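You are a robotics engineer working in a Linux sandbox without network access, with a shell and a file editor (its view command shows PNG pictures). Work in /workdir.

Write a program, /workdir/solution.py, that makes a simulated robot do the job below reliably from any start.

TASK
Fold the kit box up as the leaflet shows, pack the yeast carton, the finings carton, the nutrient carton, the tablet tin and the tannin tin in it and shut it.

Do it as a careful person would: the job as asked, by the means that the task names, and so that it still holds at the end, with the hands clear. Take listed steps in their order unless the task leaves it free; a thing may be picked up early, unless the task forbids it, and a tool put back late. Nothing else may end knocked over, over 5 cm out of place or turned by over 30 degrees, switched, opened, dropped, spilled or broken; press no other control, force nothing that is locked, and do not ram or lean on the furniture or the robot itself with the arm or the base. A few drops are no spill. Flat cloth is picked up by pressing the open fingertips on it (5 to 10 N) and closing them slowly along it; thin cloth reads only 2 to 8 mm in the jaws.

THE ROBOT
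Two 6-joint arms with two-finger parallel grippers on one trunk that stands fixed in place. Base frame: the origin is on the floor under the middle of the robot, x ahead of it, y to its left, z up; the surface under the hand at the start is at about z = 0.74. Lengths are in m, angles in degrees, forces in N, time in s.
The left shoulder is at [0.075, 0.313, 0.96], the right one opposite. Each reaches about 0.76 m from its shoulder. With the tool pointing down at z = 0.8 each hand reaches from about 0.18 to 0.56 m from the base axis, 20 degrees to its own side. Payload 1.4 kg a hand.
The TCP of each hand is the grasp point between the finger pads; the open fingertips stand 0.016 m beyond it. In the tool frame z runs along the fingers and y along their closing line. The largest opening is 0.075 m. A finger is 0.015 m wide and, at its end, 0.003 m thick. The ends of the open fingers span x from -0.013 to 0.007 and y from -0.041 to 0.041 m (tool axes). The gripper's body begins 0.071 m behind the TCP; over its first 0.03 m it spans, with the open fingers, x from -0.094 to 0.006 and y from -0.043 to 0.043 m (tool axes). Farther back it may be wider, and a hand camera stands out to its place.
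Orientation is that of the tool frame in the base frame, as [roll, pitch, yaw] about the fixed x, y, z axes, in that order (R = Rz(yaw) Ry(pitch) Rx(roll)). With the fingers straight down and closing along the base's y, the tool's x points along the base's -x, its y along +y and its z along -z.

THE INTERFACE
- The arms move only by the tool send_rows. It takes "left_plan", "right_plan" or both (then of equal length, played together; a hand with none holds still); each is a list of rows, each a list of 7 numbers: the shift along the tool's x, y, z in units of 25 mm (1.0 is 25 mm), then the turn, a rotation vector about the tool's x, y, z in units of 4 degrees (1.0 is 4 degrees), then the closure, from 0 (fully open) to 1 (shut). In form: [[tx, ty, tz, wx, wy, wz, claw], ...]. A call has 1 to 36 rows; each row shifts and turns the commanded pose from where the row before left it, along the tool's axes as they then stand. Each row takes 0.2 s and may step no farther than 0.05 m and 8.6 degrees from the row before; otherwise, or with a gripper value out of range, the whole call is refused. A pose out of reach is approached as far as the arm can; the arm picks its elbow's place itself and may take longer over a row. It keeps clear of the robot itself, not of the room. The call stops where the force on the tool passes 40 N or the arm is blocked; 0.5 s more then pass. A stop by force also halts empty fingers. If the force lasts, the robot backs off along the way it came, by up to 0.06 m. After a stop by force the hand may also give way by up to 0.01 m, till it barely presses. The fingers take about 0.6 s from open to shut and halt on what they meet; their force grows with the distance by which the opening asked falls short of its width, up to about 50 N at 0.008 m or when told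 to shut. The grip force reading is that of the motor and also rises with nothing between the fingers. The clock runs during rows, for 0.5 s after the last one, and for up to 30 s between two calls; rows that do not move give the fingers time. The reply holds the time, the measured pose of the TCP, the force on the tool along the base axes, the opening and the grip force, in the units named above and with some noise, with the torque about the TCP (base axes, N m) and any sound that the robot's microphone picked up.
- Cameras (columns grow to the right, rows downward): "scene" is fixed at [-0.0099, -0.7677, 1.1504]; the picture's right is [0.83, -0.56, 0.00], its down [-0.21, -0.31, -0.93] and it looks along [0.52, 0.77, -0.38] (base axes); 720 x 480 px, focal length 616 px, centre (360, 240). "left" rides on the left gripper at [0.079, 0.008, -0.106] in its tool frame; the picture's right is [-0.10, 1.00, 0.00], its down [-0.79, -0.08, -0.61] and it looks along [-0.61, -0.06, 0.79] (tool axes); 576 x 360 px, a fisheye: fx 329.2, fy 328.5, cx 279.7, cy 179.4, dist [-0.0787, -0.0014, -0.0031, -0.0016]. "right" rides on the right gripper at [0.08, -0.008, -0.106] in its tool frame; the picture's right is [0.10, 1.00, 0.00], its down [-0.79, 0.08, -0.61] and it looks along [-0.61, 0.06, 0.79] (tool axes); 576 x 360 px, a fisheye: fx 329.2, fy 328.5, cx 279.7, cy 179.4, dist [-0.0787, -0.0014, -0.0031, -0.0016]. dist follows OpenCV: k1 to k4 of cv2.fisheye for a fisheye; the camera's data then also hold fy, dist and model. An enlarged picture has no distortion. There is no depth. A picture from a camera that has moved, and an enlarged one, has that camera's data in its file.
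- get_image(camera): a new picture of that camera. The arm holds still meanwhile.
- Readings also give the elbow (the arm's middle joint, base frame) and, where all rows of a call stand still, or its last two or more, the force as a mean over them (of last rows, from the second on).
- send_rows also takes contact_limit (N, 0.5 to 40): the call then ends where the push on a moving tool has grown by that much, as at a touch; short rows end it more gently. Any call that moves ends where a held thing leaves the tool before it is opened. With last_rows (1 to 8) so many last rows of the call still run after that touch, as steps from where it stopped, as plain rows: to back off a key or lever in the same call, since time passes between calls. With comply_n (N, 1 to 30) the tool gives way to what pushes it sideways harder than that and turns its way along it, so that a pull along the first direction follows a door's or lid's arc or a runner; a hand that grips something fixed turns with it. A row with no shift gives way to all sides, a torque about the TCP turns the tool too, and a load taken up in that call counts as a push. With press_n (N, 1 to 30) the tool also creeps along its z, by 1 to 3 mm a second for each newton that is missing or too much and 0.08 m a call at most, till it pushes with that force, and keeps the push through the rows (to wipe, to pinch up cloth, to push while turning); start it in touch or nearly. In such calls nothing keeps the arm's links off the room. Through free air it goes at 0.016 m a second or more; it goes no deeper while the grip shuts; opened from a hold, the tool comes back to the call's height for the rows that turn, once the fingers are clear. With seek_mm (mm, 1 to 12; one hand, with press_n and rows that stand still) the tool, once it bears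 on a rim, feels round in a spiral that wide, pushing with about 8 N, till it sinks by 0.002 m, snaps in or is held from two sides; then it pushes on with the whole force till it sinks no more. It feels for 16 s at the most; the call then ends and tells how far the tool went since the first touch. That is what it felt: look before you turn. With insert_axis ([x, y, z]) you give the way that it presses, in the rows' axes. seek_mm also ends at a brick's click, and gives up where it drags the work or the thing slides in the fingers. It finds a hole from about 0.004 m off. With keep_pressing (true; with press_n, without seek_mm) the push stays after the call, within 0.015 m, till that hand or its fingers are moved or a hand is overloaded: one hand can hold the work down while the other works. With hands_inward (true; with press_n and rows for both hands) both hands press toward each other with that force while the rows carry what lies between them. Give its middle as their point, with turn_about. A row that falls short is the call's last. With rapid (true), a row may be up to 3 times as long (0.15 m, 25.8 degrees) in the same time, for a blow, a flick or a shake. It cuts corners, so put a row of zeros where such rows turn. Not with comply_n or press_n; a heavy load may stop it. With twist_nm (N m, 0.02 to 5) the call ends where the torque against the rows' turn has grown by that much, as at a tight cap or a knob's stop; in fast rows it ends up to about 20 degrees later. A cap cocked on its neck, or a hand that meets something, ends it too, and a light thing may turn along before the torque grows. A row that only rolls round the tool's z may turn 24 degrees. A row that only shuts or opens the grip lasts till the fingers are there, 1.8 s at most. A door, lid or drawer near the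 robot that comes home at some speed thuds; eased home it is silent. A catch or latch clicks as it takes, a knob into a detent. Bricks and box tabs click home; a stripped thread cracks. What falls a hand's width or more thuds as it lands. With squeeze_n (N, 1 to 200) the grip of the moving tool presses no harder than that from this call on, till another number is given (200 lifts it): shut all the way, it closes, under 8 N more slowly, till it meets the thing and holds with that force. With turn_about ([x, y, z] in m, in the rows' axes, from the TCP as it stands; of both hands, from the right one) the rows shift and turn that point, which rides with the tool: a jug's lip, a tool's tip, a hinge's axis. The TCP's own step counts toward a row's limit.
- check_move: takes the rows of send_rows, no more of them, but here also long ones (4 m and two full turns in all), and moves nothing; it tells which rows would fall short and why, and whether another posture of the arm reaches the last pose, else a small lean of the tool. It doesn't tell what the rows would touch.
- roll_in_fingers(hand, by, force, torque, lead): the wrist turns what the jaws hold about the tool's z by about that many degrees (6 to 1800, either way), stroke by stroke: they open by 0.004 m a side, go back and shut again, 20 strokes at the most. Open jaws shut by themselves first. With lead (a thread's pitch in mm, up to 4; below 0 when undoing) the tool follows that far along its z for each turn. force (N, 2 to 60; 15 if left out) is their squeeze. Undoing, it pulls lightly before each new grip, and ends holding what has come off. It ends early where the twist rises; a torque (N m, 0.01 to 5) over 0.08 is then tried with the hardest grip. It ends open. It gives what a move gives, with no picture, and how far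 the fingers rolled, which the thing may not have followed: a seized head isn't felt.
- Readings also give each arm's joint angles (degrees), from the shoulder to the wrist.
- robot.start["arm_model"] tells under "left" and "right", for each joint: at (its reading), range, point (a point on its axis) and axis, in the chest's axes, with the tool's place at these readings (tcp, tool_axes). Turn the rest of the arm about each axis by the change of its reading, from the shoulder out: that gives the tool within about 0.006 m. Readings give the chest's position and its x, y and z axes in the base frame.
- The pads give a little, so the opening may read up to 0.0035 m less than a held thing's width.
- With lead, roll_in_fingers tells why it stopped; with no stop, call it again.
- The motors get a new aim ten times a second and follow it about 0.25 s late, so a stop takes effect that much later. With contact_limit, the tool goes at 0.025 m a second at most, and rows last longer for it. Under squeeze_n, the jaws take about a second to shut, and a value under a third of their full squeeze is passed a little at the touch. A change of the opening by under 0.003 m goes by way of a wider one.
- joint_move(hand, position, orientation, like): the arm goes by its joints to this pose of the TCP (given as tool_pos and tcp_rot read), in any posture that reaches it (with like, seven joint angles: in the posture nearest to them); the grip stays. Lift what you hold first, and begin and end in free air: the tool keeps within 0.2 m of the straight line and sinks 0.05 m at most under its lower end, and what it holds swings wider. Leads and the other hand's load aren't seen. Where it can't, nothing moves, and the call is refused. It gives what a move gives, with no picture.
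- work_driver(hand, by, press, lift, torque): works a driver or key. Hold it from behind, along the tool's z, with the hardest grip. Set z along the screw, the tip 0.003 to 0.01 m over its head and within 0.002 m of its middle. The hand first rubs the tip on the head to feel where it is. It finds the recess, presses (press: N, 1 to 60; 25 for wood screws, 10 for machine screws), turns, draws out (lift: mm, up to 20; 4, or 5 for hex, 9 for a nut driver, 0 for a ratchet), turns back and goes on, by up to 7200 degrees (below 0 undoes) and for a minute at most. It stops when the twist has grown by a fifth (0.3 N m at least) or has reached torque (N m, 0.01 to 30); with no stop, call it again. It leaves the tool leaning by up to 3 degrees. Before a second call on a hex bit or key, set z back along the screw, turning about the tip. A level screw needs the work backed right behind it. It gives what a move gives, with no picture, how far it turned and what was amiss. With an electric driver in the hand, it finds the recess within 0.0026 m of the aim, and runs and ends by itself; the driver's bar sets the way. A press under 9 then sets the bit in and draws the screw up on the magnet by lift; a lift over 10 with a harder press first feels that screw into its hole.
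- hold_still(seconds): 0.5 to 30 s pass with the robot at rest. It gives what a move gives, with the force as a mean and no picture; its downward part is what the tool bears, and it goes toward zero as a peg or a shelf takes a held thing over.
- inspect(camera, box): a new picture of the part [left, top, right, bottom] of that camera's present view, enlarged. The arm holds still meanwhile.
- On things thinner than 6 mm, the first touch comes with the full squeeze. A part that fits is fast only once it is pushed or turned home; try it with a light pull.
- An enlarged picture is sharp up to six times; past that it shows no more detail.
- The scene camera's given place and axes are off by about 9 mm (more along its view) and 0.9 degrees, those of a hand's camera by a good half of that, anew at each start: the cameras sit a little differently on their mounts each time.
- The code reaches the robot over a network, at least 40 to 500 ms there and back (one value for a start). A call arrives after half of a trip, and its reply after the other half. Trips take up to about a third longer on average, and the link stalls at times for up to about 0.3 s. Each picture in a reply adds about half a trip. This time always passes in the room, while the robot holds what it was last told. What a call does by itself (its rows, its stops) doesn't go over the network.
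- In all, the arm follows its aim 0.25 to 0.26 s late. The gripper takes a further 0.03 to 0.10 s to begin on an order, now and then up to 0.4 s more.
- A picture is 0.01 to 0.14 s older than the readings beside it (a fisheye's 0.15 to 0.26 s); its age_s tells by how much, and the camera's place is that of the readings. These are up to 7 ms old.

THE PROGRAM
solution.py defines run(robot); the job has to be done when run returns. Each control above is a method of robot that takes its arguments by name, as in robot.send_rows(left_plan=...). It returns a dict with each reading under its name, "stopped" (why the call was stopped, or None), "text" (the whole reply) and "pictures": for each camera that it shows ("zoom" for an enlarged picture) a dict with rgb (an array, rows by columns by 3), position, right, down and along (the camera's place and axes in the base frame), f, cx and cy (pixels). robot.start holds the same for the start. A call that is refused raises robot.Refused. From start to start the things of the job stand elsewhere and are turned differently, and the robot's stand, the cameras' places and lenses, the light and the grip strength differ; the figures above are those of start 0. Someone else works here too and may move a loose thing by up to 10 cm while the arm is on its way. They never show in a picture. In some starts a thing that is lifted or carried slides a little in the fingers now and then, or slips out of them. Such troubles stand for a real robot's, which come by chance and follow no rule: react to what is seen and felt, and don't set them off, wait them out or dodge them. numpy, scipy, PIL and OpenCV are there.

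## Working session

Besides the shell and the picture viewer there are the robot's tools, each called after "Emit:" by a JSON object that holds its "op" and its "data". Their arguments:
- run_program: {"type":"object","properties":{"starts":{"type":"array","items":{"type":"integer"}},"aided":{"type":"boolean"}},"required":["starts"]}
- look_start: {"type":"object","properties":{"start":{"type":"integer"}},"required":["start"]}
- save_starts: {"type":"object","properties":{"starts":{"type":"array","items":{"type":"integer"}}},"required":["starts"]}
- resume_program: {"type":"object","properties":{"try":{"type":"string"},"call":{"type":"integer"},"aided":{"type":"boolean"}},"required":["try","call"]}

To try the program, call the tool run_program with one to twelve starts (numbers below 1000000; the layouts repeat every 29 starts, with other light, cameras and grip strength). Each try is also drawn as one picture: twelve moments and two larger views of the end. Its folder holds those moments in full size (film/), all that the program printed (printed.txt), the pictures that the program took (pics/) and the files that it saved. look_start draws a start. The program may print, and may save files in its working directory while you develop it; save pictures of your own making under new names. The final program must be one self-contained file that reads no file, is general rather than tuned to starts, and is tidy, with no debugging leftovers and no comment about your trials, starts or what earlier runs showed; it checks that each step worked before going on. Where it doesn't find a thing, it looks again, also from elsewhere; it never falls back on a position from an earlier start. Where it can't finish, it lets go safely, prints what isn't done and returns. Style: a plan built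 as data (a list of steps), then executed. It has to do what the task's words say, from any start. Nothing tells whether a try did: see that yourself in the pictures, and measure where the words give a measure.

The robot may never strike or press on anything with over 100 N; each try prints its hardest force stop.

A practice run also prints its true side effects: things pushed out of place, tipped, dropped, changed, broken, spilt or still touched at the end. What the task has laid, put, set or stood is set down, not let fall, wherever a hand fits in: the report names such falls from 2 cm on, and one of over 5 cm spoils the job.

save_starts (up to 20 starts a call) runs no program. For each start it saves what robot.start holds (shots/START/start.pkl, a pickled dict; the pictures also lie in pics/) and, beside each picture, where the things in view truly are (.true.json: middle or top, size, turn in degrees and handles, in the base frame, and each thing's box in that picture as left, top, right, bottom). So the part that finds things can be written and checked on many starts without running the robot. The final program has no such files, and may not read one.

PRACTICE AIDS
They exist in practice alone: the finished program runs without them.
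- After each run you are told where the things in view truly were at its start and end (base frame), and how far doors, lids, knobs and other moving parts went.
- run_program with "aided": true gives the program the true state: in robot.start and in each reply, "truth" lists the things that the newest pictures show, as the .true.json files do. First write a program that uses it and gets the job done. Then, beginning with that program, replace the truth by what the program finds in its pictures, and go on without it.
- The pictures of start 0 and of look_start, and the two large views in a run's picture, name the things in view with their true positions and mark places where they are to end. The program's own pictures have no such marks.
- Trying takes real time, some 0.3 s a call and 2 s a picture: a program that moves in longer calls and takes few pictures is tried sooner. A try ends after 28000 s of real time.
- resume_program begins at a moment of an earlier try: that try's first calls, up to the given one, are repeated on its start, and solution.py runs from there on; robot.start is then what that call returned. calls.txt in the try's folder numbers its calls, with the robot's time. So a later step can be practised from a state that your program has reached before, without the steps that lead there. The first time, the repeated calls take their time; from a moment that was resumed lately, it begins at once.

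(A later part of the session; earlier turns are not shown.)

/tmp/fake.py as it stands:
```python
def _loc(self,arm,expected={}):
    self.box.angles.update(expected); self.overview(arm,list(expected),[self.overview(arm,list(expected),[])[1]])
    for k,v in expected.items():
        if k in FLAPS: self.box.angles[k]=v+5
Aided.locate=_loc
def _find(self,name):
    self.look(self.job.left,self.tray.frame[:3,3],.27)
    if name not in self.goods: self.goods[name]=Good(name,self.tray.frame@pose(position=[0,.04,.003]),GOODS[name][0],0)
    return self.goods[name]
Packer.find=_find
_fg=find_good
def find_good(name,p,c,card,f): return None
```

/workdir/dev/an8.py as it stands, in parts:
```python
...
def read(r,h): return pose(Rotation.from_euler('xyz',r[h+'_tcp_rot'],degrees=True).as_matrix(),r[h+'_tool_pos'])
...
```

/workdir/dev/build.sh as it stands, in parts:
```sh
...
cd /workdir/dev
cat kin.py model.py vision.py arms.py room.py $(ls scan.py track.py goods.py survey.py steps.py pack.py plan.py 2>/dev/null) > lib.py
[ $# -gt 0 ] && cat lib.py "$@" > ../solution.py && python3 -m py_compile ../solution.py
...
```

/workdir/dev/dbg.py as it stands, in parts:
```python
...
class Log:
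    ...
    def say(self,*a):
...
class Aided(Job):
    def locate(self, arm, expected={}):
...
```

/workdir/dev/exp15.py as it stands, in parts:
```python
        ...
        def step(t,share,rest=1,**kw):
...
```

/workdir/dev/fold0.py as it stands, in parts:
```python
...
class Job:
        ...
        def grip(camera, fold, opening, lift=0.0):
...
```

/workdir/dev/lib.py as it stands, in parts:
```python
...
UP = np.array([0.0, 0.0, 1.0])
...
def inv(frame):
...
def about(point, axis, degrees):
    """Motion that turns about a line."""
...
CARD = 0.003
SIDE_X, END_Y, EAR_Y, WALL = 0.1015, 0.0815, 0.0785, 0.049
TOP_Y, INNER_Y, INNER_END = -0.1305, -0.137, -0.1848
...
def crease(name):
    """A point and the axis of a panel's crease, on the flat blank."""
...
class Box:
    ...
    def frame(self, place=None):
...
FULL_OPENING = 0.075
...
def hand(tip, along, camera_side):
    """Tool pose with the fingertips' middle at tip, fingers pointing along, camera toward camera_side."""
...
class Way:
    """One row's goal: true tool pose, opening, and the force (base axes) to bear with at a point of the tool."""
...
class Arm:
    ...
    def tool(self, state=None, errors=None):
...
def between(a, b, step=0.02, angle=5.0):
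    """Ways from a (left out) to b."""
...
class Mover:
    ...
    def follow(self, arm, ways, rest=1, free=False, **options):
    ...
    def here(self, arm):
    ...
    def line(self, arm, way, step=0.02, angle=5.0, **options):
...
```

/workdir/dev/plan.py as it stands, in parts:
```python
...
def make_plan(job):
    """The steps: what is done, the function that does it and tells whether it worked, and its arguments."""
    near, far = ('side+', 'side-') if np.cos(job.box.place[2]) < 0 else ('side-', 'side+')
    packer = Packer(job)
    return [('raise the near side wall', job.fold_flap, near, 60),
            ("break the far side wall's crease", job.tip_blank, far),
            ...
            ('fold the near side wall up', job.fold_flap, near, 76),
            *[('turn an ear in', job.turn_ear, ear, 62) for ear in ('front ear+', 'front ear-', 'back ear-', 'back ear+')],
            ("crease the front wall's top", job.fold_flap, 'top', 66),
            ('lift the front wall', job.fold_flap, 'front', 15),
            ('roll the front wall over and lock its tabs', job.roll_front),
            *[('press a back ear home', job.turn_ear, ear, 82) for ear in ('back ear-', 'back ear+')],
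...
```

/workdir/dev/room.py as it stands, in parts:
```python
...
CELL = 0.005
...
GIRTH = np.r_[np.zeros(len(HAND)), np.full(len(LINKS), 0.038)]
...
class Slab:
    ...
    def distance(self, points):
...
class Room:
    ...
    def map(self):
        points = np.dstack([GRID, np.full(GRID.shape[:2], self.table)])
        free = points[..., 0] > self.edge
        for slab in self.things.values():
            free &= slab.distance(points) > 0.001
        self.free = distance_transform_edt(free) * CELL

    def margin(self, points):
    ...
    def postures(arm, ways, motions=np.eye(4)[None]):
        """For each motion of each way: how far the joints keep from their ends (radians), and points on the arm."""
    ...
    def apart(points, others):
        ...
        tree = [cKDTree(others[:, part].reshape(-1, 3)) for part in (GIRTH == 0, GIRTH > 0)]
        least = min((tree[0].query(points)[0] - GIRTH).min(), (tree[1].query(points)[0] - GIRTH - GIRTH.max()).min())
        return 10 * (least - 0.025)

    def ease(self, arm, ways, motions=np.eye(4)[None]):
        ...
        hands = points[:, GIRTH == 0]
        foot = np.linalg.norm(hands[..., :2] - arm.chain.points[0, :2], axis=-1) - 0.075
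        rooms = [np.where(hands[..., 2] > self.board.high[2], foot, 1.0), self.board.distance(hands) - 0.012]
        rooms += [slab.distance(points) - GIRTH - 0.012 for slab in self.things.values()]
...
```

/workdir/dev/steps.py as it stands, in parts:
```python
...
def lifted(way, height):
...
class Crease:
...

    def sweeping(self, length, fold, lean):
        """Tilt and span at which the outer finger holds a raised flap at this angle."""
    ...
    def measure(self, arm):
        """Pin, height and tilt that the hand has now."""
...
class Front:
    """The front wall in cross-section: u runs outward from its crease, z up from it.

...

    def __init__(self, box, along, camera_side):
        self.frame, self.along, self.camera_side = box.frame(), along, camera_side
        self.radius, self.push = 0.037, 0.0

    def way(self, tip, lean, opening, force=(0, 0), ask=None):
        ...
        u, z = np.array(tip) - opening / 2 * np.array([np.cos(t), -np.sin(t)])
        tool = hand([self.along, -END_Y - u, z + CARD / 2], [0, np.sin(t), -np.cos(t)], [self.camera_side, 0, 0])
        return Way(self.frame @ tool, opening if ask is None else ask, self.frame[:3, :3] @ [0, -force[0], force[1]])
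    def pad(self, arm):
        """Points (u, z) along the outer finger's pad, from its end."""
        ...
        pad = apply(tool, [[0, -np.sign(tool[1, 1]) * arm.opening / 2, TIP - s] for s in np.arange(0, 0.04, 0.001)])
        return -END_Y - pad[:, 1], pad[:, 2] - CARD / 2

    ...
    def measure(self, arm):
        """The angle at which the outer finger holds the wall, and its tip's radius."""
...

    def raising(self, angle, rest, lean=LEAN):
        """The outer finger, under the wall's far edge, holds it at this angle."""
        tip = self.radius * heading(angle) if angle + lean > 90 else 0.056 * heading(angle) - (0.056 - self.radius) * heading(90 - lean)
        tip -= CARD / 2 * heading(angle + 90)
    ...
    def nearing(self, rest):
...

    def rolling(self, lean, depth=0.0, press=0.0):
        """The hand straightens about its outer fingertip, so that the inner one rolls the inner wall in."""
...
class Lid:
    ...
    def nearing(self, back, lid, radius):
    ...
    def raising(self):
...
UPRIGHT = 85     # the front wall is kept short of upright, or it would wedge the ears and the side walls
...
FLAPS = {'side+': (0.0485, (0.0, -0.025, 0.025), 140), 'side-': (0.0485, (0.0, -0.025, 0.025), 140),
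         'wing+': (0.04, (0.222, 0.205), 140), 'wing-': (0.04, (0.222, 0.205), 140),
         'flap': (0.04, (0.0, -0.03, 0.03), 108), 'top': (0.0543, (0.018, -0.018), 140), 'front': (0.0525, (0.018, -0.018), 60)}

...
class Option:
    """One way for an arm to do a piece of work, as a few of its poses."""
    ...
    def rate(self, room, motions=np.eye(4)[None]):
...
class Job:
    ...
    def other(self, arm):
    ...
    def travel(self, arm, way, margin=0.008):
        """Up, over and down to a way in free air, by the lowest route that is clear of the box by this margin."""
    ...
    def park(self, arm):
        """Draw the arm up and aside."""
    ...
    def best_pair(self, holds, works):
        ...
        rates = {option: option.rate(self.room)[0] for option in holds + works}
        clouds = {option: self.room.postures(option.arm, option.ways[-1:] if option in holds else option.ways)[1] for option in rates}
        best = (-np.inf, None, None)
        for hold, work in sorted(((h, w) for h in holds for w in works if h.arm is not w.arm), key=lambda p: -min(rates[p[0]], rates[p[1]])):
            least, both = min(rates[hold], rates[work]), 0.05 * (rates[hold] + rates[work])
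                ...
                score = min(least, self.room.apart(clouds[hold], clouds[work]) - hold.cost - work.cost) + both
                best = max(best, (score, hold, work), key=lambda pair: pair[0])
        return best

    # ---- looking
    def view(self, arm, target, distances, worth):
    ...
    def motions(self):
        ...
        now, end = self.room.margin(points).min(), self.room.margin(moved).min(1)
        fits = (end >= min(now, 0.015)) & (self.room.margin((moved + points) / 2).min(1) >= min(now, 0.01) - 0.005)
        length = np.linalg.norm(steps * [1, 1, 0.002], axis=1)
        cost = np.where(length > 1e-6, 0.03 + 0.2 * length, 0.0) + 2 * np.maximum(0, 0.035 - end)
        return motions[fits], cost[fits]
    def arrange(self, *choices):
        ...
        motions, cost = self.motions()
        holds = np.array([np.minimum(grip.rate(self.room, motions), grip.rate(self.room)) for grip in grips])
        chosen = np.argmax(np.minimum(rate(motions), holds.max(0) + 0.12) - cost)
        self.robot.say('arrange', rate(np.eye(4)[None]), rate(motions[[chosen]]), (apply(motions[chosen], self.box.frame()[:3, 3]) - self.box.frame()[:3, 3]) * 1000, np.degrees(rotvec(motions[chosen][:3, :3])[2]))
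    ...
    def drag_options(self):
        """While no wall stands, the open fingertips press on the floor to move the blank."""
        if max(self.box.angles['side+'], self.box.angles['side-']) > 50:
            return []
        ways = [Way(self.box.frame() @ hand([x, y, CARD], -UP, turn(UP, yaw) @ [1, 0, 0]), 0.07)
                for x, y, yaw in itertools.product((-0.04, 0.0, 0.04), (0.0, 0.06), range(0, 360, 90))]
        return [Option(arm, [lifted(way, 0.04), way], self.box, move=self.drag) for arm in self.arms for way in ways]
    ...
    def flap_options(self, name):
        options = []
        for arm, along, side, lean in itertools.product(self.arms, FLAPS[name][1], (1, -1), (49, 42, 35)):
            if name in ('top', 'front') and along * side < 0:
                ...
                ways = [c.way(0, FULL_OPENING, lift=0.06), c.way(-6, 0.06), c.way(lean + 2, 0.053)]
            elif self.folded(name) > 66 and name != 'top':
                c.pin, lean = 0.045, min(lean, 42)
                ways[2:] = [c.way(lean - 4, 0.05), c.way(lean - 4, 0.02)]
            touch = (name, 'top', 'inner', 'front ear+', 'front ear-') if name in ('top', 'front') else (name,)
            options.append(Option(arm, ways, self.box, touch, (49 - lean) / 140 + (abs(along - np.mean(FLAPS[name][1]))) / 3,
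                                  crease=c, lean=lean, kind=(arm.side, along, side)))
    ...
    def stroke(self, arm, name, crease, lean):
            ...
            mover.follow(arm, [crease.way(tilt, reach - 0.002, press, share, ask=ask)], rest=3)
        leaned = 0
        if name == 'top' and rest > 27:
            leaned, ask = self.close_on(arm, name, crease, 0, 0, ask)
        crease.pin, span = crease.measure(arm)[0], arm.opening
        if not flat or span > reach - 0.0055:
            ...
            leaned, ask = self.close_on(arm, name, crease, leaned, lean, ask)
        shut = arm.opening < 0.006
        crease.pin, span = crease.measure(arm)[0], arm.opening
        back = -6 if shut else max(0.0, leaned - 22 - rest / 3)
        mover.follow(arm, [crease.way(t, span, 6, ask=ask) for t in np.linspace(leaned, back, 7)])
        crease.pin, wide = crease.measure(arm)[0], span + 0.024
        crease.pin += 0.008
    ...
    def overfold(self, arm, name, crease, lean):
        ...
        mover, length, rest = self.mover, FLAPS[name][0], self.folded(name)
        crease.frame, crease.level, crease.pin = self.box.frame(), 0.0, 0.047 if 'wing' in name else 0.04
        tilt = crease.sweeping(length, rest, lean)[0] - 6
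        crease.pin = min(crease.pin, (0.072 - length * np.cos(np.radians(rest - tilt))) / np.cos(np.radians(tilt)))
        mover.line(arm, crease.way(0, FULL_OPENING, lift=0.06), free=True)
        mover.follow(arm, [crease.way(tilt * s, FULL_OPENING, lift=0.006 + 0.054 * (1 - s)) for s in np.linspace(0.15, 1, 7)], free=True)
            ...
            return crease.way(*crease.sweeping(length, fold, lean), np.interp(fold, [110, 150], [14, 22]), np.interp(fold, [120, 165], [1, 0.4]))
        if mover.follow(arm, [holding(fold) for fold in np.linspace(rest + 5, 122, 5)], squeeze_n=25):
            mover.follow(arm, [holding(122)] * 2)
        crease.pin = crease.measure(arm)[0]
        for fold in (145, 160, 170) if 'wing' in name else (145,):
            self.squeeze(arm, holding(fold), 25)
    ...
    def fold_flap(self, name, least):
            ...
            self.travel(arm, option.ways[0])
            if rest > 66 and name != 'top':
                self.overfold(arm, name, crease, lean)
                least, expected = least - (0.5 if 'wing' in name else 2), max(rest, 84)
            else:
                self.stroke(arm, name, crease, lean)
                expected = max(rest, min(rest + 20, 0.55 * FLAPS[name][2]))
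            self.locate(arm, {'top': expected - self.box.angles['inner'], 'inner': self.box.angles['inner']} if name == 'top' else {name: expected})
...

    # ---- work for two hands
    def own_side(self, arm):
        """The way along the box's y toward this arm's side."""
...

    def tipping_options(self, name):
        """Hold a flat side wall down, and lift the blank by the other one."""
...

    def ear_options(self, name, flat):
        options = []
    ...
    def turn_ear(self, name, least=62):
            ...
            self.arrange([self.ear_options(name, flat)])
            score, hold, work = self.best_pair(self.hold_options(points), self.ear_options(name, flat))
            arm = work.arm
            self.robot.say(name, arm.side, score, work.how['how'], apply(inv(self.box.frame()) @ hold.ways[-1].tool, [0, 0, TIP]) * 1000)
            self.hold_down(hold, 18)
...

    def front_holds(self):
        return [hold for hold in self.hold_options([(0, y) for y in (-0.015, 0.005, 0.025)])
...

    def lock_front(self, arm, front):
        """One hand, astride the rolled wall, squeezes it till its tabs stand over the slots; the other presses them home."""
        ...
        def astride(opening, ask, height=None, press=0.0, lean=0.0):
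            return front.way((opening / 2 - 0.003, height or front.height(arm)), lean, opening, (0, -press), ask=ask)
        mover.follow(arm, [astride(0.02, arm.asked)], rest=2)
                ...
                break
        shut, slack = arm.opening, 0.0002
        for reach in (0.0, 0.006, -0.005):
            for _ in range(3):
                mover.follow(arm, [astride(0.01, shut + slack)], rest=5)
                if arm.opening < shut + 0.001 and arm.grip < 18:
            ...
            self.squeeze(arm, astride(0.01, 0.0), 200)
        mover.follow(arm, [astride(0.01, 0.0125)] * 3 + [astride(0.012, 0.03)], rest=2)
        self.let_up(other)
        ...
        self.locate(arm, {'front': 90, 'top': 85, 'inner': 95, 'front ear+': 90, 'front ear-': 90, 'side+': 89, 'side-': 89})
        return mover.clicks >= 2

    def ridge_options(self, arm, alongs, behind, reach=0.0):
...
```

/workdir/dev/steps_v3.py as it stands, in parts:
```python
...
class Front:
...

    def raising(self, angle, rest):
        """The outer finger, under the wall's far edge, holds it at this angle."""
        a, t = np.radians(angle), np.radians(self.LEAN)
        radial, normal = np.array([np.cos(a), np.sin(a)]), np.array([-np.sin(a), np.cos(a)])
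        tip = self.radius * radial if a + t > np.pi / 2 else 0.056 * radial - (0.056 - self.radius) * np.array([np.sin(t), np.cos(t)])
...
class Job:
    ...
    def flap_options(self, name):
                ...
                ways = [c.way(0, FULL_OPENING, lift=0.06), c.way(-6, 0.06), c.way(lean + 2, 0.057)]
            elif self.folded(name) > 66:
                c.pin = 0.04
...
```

```bash
cd /workdir/dev; cat > ed.py <<'E'
class Ed:
    def __init__(s,f): s.f='/workdir/dev/'+f; s.s=open(s.f).read()
    def rep(s,a,b,n=1):
        assert s.s.count(a)==n or (n==0 and a in s.s),(a,s.s.count(a)); s.s=s.s.replace(a,b); return s
    def cut(s,a,b,new=''):
        i=s.s.index(a); j=s.s.index(b,i) if b else len(s.s); s.s=s.s[:i]+new+s.s[j:]; return s
    def save(s): open(s.f,'w').write(s.s)
E
cp steps.py steps_v9.py; python3 - <<'E'
from ed import Ed
e=Ed('room.py')
e.rep("free = points[..., 0] > self.edge","free = points[..., 0] > max(self.edge, self.board.high[0] - 0.02)")
e.rep("self.free = distance_transform_edt(free) * CELL","self.free = (distance_transform_edt(free) - distance_transform_edt(~free)) * CELL")
e.rep("self.board.distance(hands) - 0.012]","self.board.distance(hands) - 0.024]")
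e.rep("axis=-1) - 0.075","axis=-1) - 0.085")
e.rep("(tree[1].query(points)[0] - GIRTH - GIRTH.max()).min())","(tree[1].query(points)[0] - GIRTH - GIRTH.max() - 0.015).min())")
e.save()
e=Ed('steps.py')
e.rep("self.room.postures(option.arm, option.ways[-1:] if option in holds else option.ways)[1] for option in rates}",
      "self.room.postures(option.arm, [option.ways[-1], lifted(option.ways[-1], -0.07)] if option in holds else option.ways)[1]\n                  for option in rates}")
e.rep("fits = (end >= min(now, 0.015)) & (self.room.margin((moved + points) / 2).min(1) >= min(now, 0.01) - 0.005)",
      "fits = (end >= min(now, 0.01)) & (self.room.margin((moved + points) / 2).min(1) >= min(now, 0.01) - 0.005)")
e.rep("2 * np.maximum(0, 0.035 - end)","2 * np.maximum(0, 0.03 - end)")
e.rep("""        holds = np.array([np.minimum(grip.rate(self.room, motions), grip.rate(self.room)) for grip in grips])
""","""        if grips[0].how['move'] == self.drag:
            motions, cost = (part[motions[:, 0, 0] > 0.999] for part in (motions, cost))
        holds = np.array([np.minimum(grip.rate(self.room, motions), grip.rate(self.room)) for grip in grips])
""")
e.rep("itertools.product((-0.04, 0.0, 0.04), (0.0, 0.06), range(0, 360, 90))]","itertools.product((0.0, -0.04, 0.04), (0.055,), range(0, 360, 90))]")
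e.rep("""        if max(self.box.angles['side+'], self.box.angles['side-']) > 50:""","""        if max(self.box.angles['side+'], self.box.angles['side-']) > 50:""")
# stroke
e.rep("""        leaned = 0
        if name == 'top' and rest > 27:
            leaned, ask = self.close_on(arm, name, crease, 0, 0, ask)
""","""        leaned = 0
""")
e.rep("""        shut = arm.opening < 0.006
        crease.pin, span = crease.measure(arm)[0], arm.opening
        back = -6 if shut else max(0.0, leaned - 22 - rest / 3)
        mover.follow(arm, [crease.way(t, span, 6, ask=ask) for t in np.linspace(leaned, back, 7)])
""","""        (crease.pin, height, tilt), span = crease.measure(arm), arm.opening
        if span < 0.006:
            back, held = -6, arm.tool()
            mover.follow(arm, [Way(crease.turned(t - tilt) @ held, 0.0, -3 * UP) for t in np.linspace(tilt, back, 8)])
        else:
            back = max(0.0, leaned - 22 - rest / 3)
            mover.follow(arm, [crease.way(t, span, 6, ask=ask) for t in np.linspace(leaned, back, 7)])
        crease.level = max(crease.level, min(crease.measure(arm)[1], 0.02))
""")
e.rep("""    def sweeping(self, length, fold, lean):""","""    def turned(self, angle):
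        \"\"\"The motion (base frame) that folds the flap further by this angle.\"\"\"
        return self.frame @ about(self.point + CARD / 2 * UP, np.cross(self.out, UP), angle) @ inv(self.frame)

    def sweeping(self, length, fold, lean):""")
e.rep("""'top': (0.0543, (0.018, -0.018), 140)""","""'top': (0.0543, (0.018, -0.018), 140)""")
e.rep("""(1, -1), (49, 42, 35)):""","""(1, -1), (30,) if name == 'top' else (49, 42, 35)):""")
e.rep("(49 - lean) / 140 +","(49 - lean) / 140 * (name != 'top') +")
e.rep("""                c.pin, lean = 0.045, min(lean, 42)""","""                c.pin, lean = FLAPS[name][0] + 0.006, min(lean, 42)""")
# overfold
e.cut("        crease.frame, crease.level, crease.pin = self.box.frame(), 0.0, 0.047 if","        mover.line(arm, crease.way(0, FULL_OPENING, lift=0.06)",
"""        crease.frame, crease.level, crease.pin = self.box.frame(), 0.0, length + 0.007
        tilts = np.linspace(14, max(14, crease.sweeping(length, rest, lean)[0] - 6), 20)
        pins = (0.072 - length * np.cos(np.radians(rest - tilts))) / np.cos(np.radians(tilts))
        tilt = tilts[(pins >= crease.pin) | (tilts == tilts[0])][-1]
        crease.pin = min(crease.pin, pins[tilts == tilt][0])
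""")
e.rep("""        if mover.follow(arm, [holding(fold) for fold in np.linspace(rest + 5, 122, 5)], squeeze_n=25):""",
"""        first = next(fold for fold in np.arange(rest + 5, 122, 3) if fold > 112 or crease.sweeping(length, fold, lean)[1] < FULL_OPENING)
        if mover.follow(arm, between(mover.here(arm), holding(first)) + [holding(fold) for fold in np.linspace(first, 122, 4)[1:]], squeeze_n=25):""")
e.rep("for fold in (145, 160, 170) if 'wing' in name else (145,):","for fold in (145, 160, 170):")
e.rep("""            if rest > 66 and name != 'top':
                self.overfold(arm, name, crease, lean)
                least, expected = least - (0.5 if 'wing' in name else 2), max(rest, 84)""","""            if rest > 66:
                self.overfold(arm, name, crease, lean)
                least, expected = least - 1, max(rest, 88)""")
e.rep("elif self.folded(name) > 66 and name != 'top':","elif self.folded(name) > 66:")
e.rep("expected = max(rest, min(rest + 20, 0.55 * FLAPS[name][2]))","expected = max(rest, min(rest + 15 if rest < 16 else 75, 0.55 * FLAPS[name][2]))")
# tipping out
e.cut("    def tipping_options(self, name):","    def ear_options(")
e.rep("""    # ---- work for two hands
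""","""    def fold_sides(self, least):
        \"\"\"The side wall that is the easier to get at comes first; the box can then be moved by it.\"\"\"
        names = sorted(('side+', 'side-'), key=lambda name: -self.best(self.flap_options(name)).rate(self.room)[0])
        return all(self.fold_flap(name, least) for name in names)

    # ---- work for two hands
""")
# Front
e.rep('''    """The front wall in cross-section: u runs outward from its crease, z up from it.''','''    """The front wall, or its part beyond the top crease, in cross-section: u runs outward from the crease, z up from it.''')
e.rep("""    def __init__(self, box, along, camera_side):
        self.frame, self.along, self.camera_side = box.frame(), along, camera_side
""","""    def __init__(self, box, along, camera_side, hinge=-END_Y):
        self.frame, self.along, self.camera_side, self.hinge = box.frame(), along, camera_side, hinge
""")
e.rep("hand([self.along, -END_Y - u, z + CARD / 2]","hand([self.along, self.hinge - u, z + CARD / 2]")
e.rep("return -END_Y - pad[:, 1], pad[:, 2] - CARD / 2","return self.hinge - pad[:, 1], pad[:, 2] - CARD / 2")
e.cut("    def front_holds(self):","    def lock_front(",'''    def front_holds(self, places):
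        return [hold for hold in self.hold_options([(0, y) for y in places]) if self.own_side(hold.arm) > 0]

    def front_options(self, hinge, rest, ends):
        """Ways for the arm before the box to get a finger under a wall; ends gives the poses that follow."""
        options = []
        for arm, side, along in itertools.product(self.arms, (1, -1), (0.0, -0.025, 0.025)):
            if self.own_side(arm) < 0:
                front = Front(self.box, along, side, hinge)
                options.append(Option(arm, front.nearing(rest)[::2] + ends(front), self.box,
                                      ('inner', 'top', 'front', 'front ear+', 'front ear-'), abs(along), front=front))
        return options

    def steer(self, arm, front, goal):
        """Correct the push by how far the wall is off its goal; returns the wall's angle."""
        angle, radius = front.measure(arm)
        front.push = np.clip(front.push + (angle - goal) * 0.1, -5, 5)
        self.robot.say('   goal', goal, 'est', angle, 'r', radius * 1000, 'push', front.push)
        return angle

    def push_up(self, places, hinge, rest, goal, ends):
        """One hand holds the card down at one of the places, the other gets under the wall and pushes it up to the goal."""
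        self.arrange([self.front_holds(places), self.front_options(hinge, rest, ends)])
        hold, work = self.best_pair(self.front_holds(places), self.front_options(hinge, rest, ends))
        arm, front, angle = work.arm, work.how['front'], rest
        self.hold_down(hold, 20)
        self.travel(arm, work.ways[0])
        for way in front.nearing(rest)[1:]:
            self.mover.line(arm, way, 0.01, free=True)
        for mark in np.arange(goal, rest + 12, -13)[::-1]:
            self.mover.follow(arm, [front.raising(a, rest) for a in np.linspace(angle, mark, int((mark - angle) / 4) + 2)[1:]])
            angle = mark
            self.steer(arm, front, mark)
        return arm, front

    def crease_top(self, least):
        """Bend the crease at the front wall's top; a push square to the inner wall leaves that wall's own crease as it is."""
        first = self.folded('top')
        for attempt in range(3):
            rest, goal = self.folded('top'), min(100 + 0.75 * first + 8 * attempt, 128)
            if rest > least:
                return True
            arm, front = self.push_up((-0.108,), TOP_Y, rest, goal, lambda front: [front.raising(goal, rest)])
            for _ in range(2):
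                if self.steer(arm, front, goal) < goal - 5:
                    self.mover.follow(arm, [front.raising(goal, rest)] * 2)
            front.push = 0.0
            self.mover.follow(arm, [front.raising(angle, 70) for angle in np.linspace(goal, 58, 10)] + front.nearing(55)[1::-1])
            self.let_up(self.other(arm))
            self.park(self.other(arm))
            self.locate(arm, {'top': 66 - self.box.angles['inner'], 'inner': self.box.angles['inner']})
        return self.folded('top') > least

    def roll_front(self):
        """Raise the front wall, roll its inner wall in and lock the tabs."""
        for _ in range(4):
            if self.box.angles['front'] > 80 or not self.fold_flap('front', 15):
                break
            arm, front = self.push_up((-0.015, 0.005, 0.025), -END_Y, self.box.angles['front'], UPRIGHT,
                                      lambda front: [front.rolling(front.STEEP), front.rolling(30), front.rolling(2, 0.015)])
            locked = self.straddle(arm, front) and self.lock_front(arm, front)
            height = front.height(arm)
            self.mover.follow(arm, [front.astride(0.012, opening, height) for opening in [arm.opening + 0.004] * 3 + [0.034] * 3])
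            self.let_up(self.other(arm))
            self.mover.line(arm, front.astride(0.012, 0.034, 0.09), free=True)
            self.park(self.other(arm))
            self.locate(arm, {'front': 90, 'top': 85, 'inner': 95, 'front ear+': 90, 'front ear-': 90, 'side+': 89, 'side-': 89}
                        if locked else {'front': 48, 'top': 55, 'inner': 50})
        return self.box.angles['front'] > 80

    def straddle(self, arm, front):
        """Roll the inner wall in, till the hand stands astride the doubled wall."""
        mover = self.mover

        def move(way):
            steps = between(mover.here(arm), way, 0.005, 4)
            mover.follow(arm, [Way(step.tool, opening, way.force) for step, opening in
                               zip(steps + steps[-1:], [arm.asked] + [step.opening for step in steps])], squeeze_n=45)
        for lean in (front.STEEP, 48, 38, 28, 17, 6):
            for _ in range(2):
                move(front.rolling(lean))
                if self.steer(arm, front, UPRIGHT) < UPRIGHT + 4:
                    break
        for _ in range(3):
            for press in (0, 3, 6):
                move(front.rolling(5, front.radius - 0.02, press))
                self.steer(arm, front, UPRIGHT)
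                if front.height(arm) < 0.026:
                    return True
            for opening in (0.03, 0.026, 0.022, 0.018):
                self.squeeze(arm, front.way((0.002, front.height(arm)), 2, opening, (front.push / 3, -10)), 45)
                if front.height(arm) < 0.026:
                    return True
            front.push /= 2
            mover.follow(arm, [front.way((0.008, front.height(arm) + 0.003), 5, opening) for opening in (0.018, 0.018, 0.03, 0.036)])
        return False

''')
e.rep("""    def raising(self, angle, rest, lean=LEAN):
        \"\"\"The outer finger, under the wall's far edge, holds it at this angle.\"\"\"
""","""    def raising(self, angle, rest):
        \"\"\"The outer finger, under the wall's far edge, holds it at this angle.\"\"\"
        lean = np.interp(angle, [50, 80], [self.LEAN, self.STEEP]) if self.hinge == -END_Y else self.LEAN
""")
e.rep("""    def rolling(self, lean, depth=0.0, press=0.0):""","""    def astride(self, span, ask, height, press=0.0, lean=0.0):
        return self.way((span / 2 - 0.003, height), lean, span, (0, -press), ask=ask)

    def rolling(self, lean, depth=0.0, press=0.0):""")
e.rep("return front.way((opening / 2 - 0.003, height or front.height(arm)), lean, opening, (0, -press), ask=ask)","return front.astride(opening, ask, height or front.height(arm), press, lean)")
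e.rep("""        shut, slack = arm.opening, 0.0002
""","""        shut, slack = arm.opening, 0.0002
        if not 0.006 < shut < 0.013:
            return False
""")
e.cut("        mover.follow(arm, [astride(0.01, 0.0125)] * 3","        return mover.clicks >= 2\n")
e.rep("""        best = (-np.inf, None, None)
        for hold, work in sorted""","""        best = (-np.inf, None, None)
        for hold, work in sorted""")
e.rep("""                best = max(best, (score, hold, work), key=lambda pair: pair[0])
        return best
""","""                best = max(best, (score, hold, work), key=lambda pair: pair[0])
        self.robot.say('pair', best[0], rates[best[1]], rates[best[2]])
        return best[1:]
""")
e.rep("score, hold, work = self.best_pair(self.hold_options(points)","hold, work = self.best_pair(self.hold_options(points)")
e.rep("arm.side, score, work.how['how']","arm.side, work.how['how']")
e.save()
e=Ed('plan.py')
e.cut("    near, far = (","    packer = ")
e.cut("    return [('raise the near","            *[('turn an ear in'","    return [('fold both side walls up', job.fold_sides, 86),\n")
e.cut("            (\"crease the front wall's top\"","            ('roll the front","""            ('lift the inner wall off the table', job.fold_flap, 'top', 14),
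            ("crease the front wall's top", job.crease_top, 58),
""")
e.save()
E
(cat exp30.py; echo "JOB,FROM,UNTIL=Aided,0,9") > /tmp/e.py; ./ck.sh runs/072_start6 cal; ./build.sh dbg.py state.py /tmp/e.py /tmp/fake.py; time python3 mock.py runs/072_start6 57; grep '^#' /tmp/mock/trace.txt | cut -c1-150 | grep -v -e "{" -e goal | head -70
```

```text
resume at call 57
0:176 1:192 2:223 3:240 4:257 5:273 6:295 7:459 8:475
real 21 cpu 21 clock 99.0
mock calls 373
# STEP 0 fold both side walls up 86
# arrange [0.15] [0.14] [60. 60.  0.] 0.00
# side- (right, 0.025, -1) 49 [0.14]
# side- (right, 0.025, -1) 49 [0.14]
# side- (right, 0.025, -1) 42 [0.09]
# arrange [-0.1] [0.13] [ 40. -30.   0.] 0.00
# side+ (right, 0.0, -1) 49 [0.13]
# side+ (right, 0.0, -1) 49 [0.13]
# side+ (right, 0.0, 1) 42 [0.1]
# STEP 1 turn an ear in front ear+ 62
# pair 0.03 0.14 0.02
# front ear+ left (False, 1, (0, 55), np.float64(-20.0)) [-0. 55.  5.]
# STEP 2 turn an ear in front ear- 62
# arrange [0.03] [0.15] [-40.   0.   0.] 10.00
# pair 0.00 -0.01 0.14
# front ear- right (False, 1, (0, 90), np.float64(20.0)) [  -0. -165.    5.]
# STEP 3 turn an ear in back ear- 62
# pair 0.15 0.14 0.14
# back ear- right (False, 1, (0, 90), np.float64(20.0)) [ -0. -25.   5.]
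# STEP 4 turn an ear in back ear+ 62
# pair 0.12 0.14 0.11
# back ear+ right (False, -1, (0, 55), np.float64(20.0)) [  0. -55.   5.]
# STEP 5 lift the inner wall off the table top 14
# top (right, 0.018, 1) 30 [0.14]
# STEP 6 crease the front walls top 58
# arrange [-0.01] [-0.01] [0. 0. 0.] 0.00
# pair -0.19 -0.18 0.03
# STEP 7 roll the front wall over and lock its tabs
# front (right, 0.018, 1) 49 [0.14]
# arrange [-0.09] [0.09] [-40.  30.   0.] 10.00
# pair 0.10 0.09 0.11
# arrange [0.09] [0.14] [20. 60.  0.] -10.00
# pair 0.16 0.14 0.15
# pair 0.16 0.14 0.15
# pair 0.16 0.14 0.15
# STEP 8 press a back ear home back ear- 82
# pair 0.08 0.07 0.11
# back ear- right (True, 1, (45, 45), np.float64(0.0)) [ 0. 25.  5.]
real	0m21.115s
user	0m20.802s
sys	0m0.500s
```

```bash
cd /workdir; ls dev; wc -l dev/{kin,model,vision,arms,room,scan,track,goods,survey,steps,pack,plan}.py
```

```text
an1.py
an10.py
an11.py
an12.py
an13.py
an14.py
an15.py
an16.py
an17.py
an18.py
an2.py
an3.py
an4.py
an5.py
an6.py
an7.py
an8.py
an9.py
arms.py
build.sh
cam0.py
ck.sh
data.py
dbg.py
ds.py
ed.py
exp1.py
exp10.py
exp11.py
exp12.py
exp13.py
exp14.py
exp15.py
exp16.py
exp17.py
exp18.py
exp19.py
exp2.py
exp20.py
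exp21.py
exp22.py
exp23.py
exp24.py
exp25.py
exp26.py
exp27.py
exp28.py
exp3.py
exp30.py
exp4.py
exp5.py
exp6.py
exp7.py
exp8.py
exp9.py
flat0.py
fold0.py
goods.py
kin.py
lib.py
mk.sh
mkck.py
mock.py
model.py
mont.py
pack.py
pinch0.py
pinch1.py
plan.py
room.py
scan.py
state.py
state_cal12.py
steps.py
steps_v1.py
steps_v2.py
steps_v3.py
steps_v4.py
steps_v5.py
steps_v6.py
steps_v7.py
steps_v8.py
steps_v9.py
survey.py
t1.py
t10.py
t11.py
t2.py
t3.py
t4.py
t5.py
t6.py
t7.py
t8.py
t9.py
t_find.py
tr.sh
track.py
vision.py
why.py
   151 dev/kin.py
    79 dev/model.py
   211 dev/vision.py
   256 dev/arms.py
   117 dev/room.py
    63 dev/scan.py
    53 dev/track.py
    66 dev/goods.py
   128 dev/survey.py
   981 dev/steps.py
   123 dev/pack.py
    58 dev/plan.py
  2286 total
```

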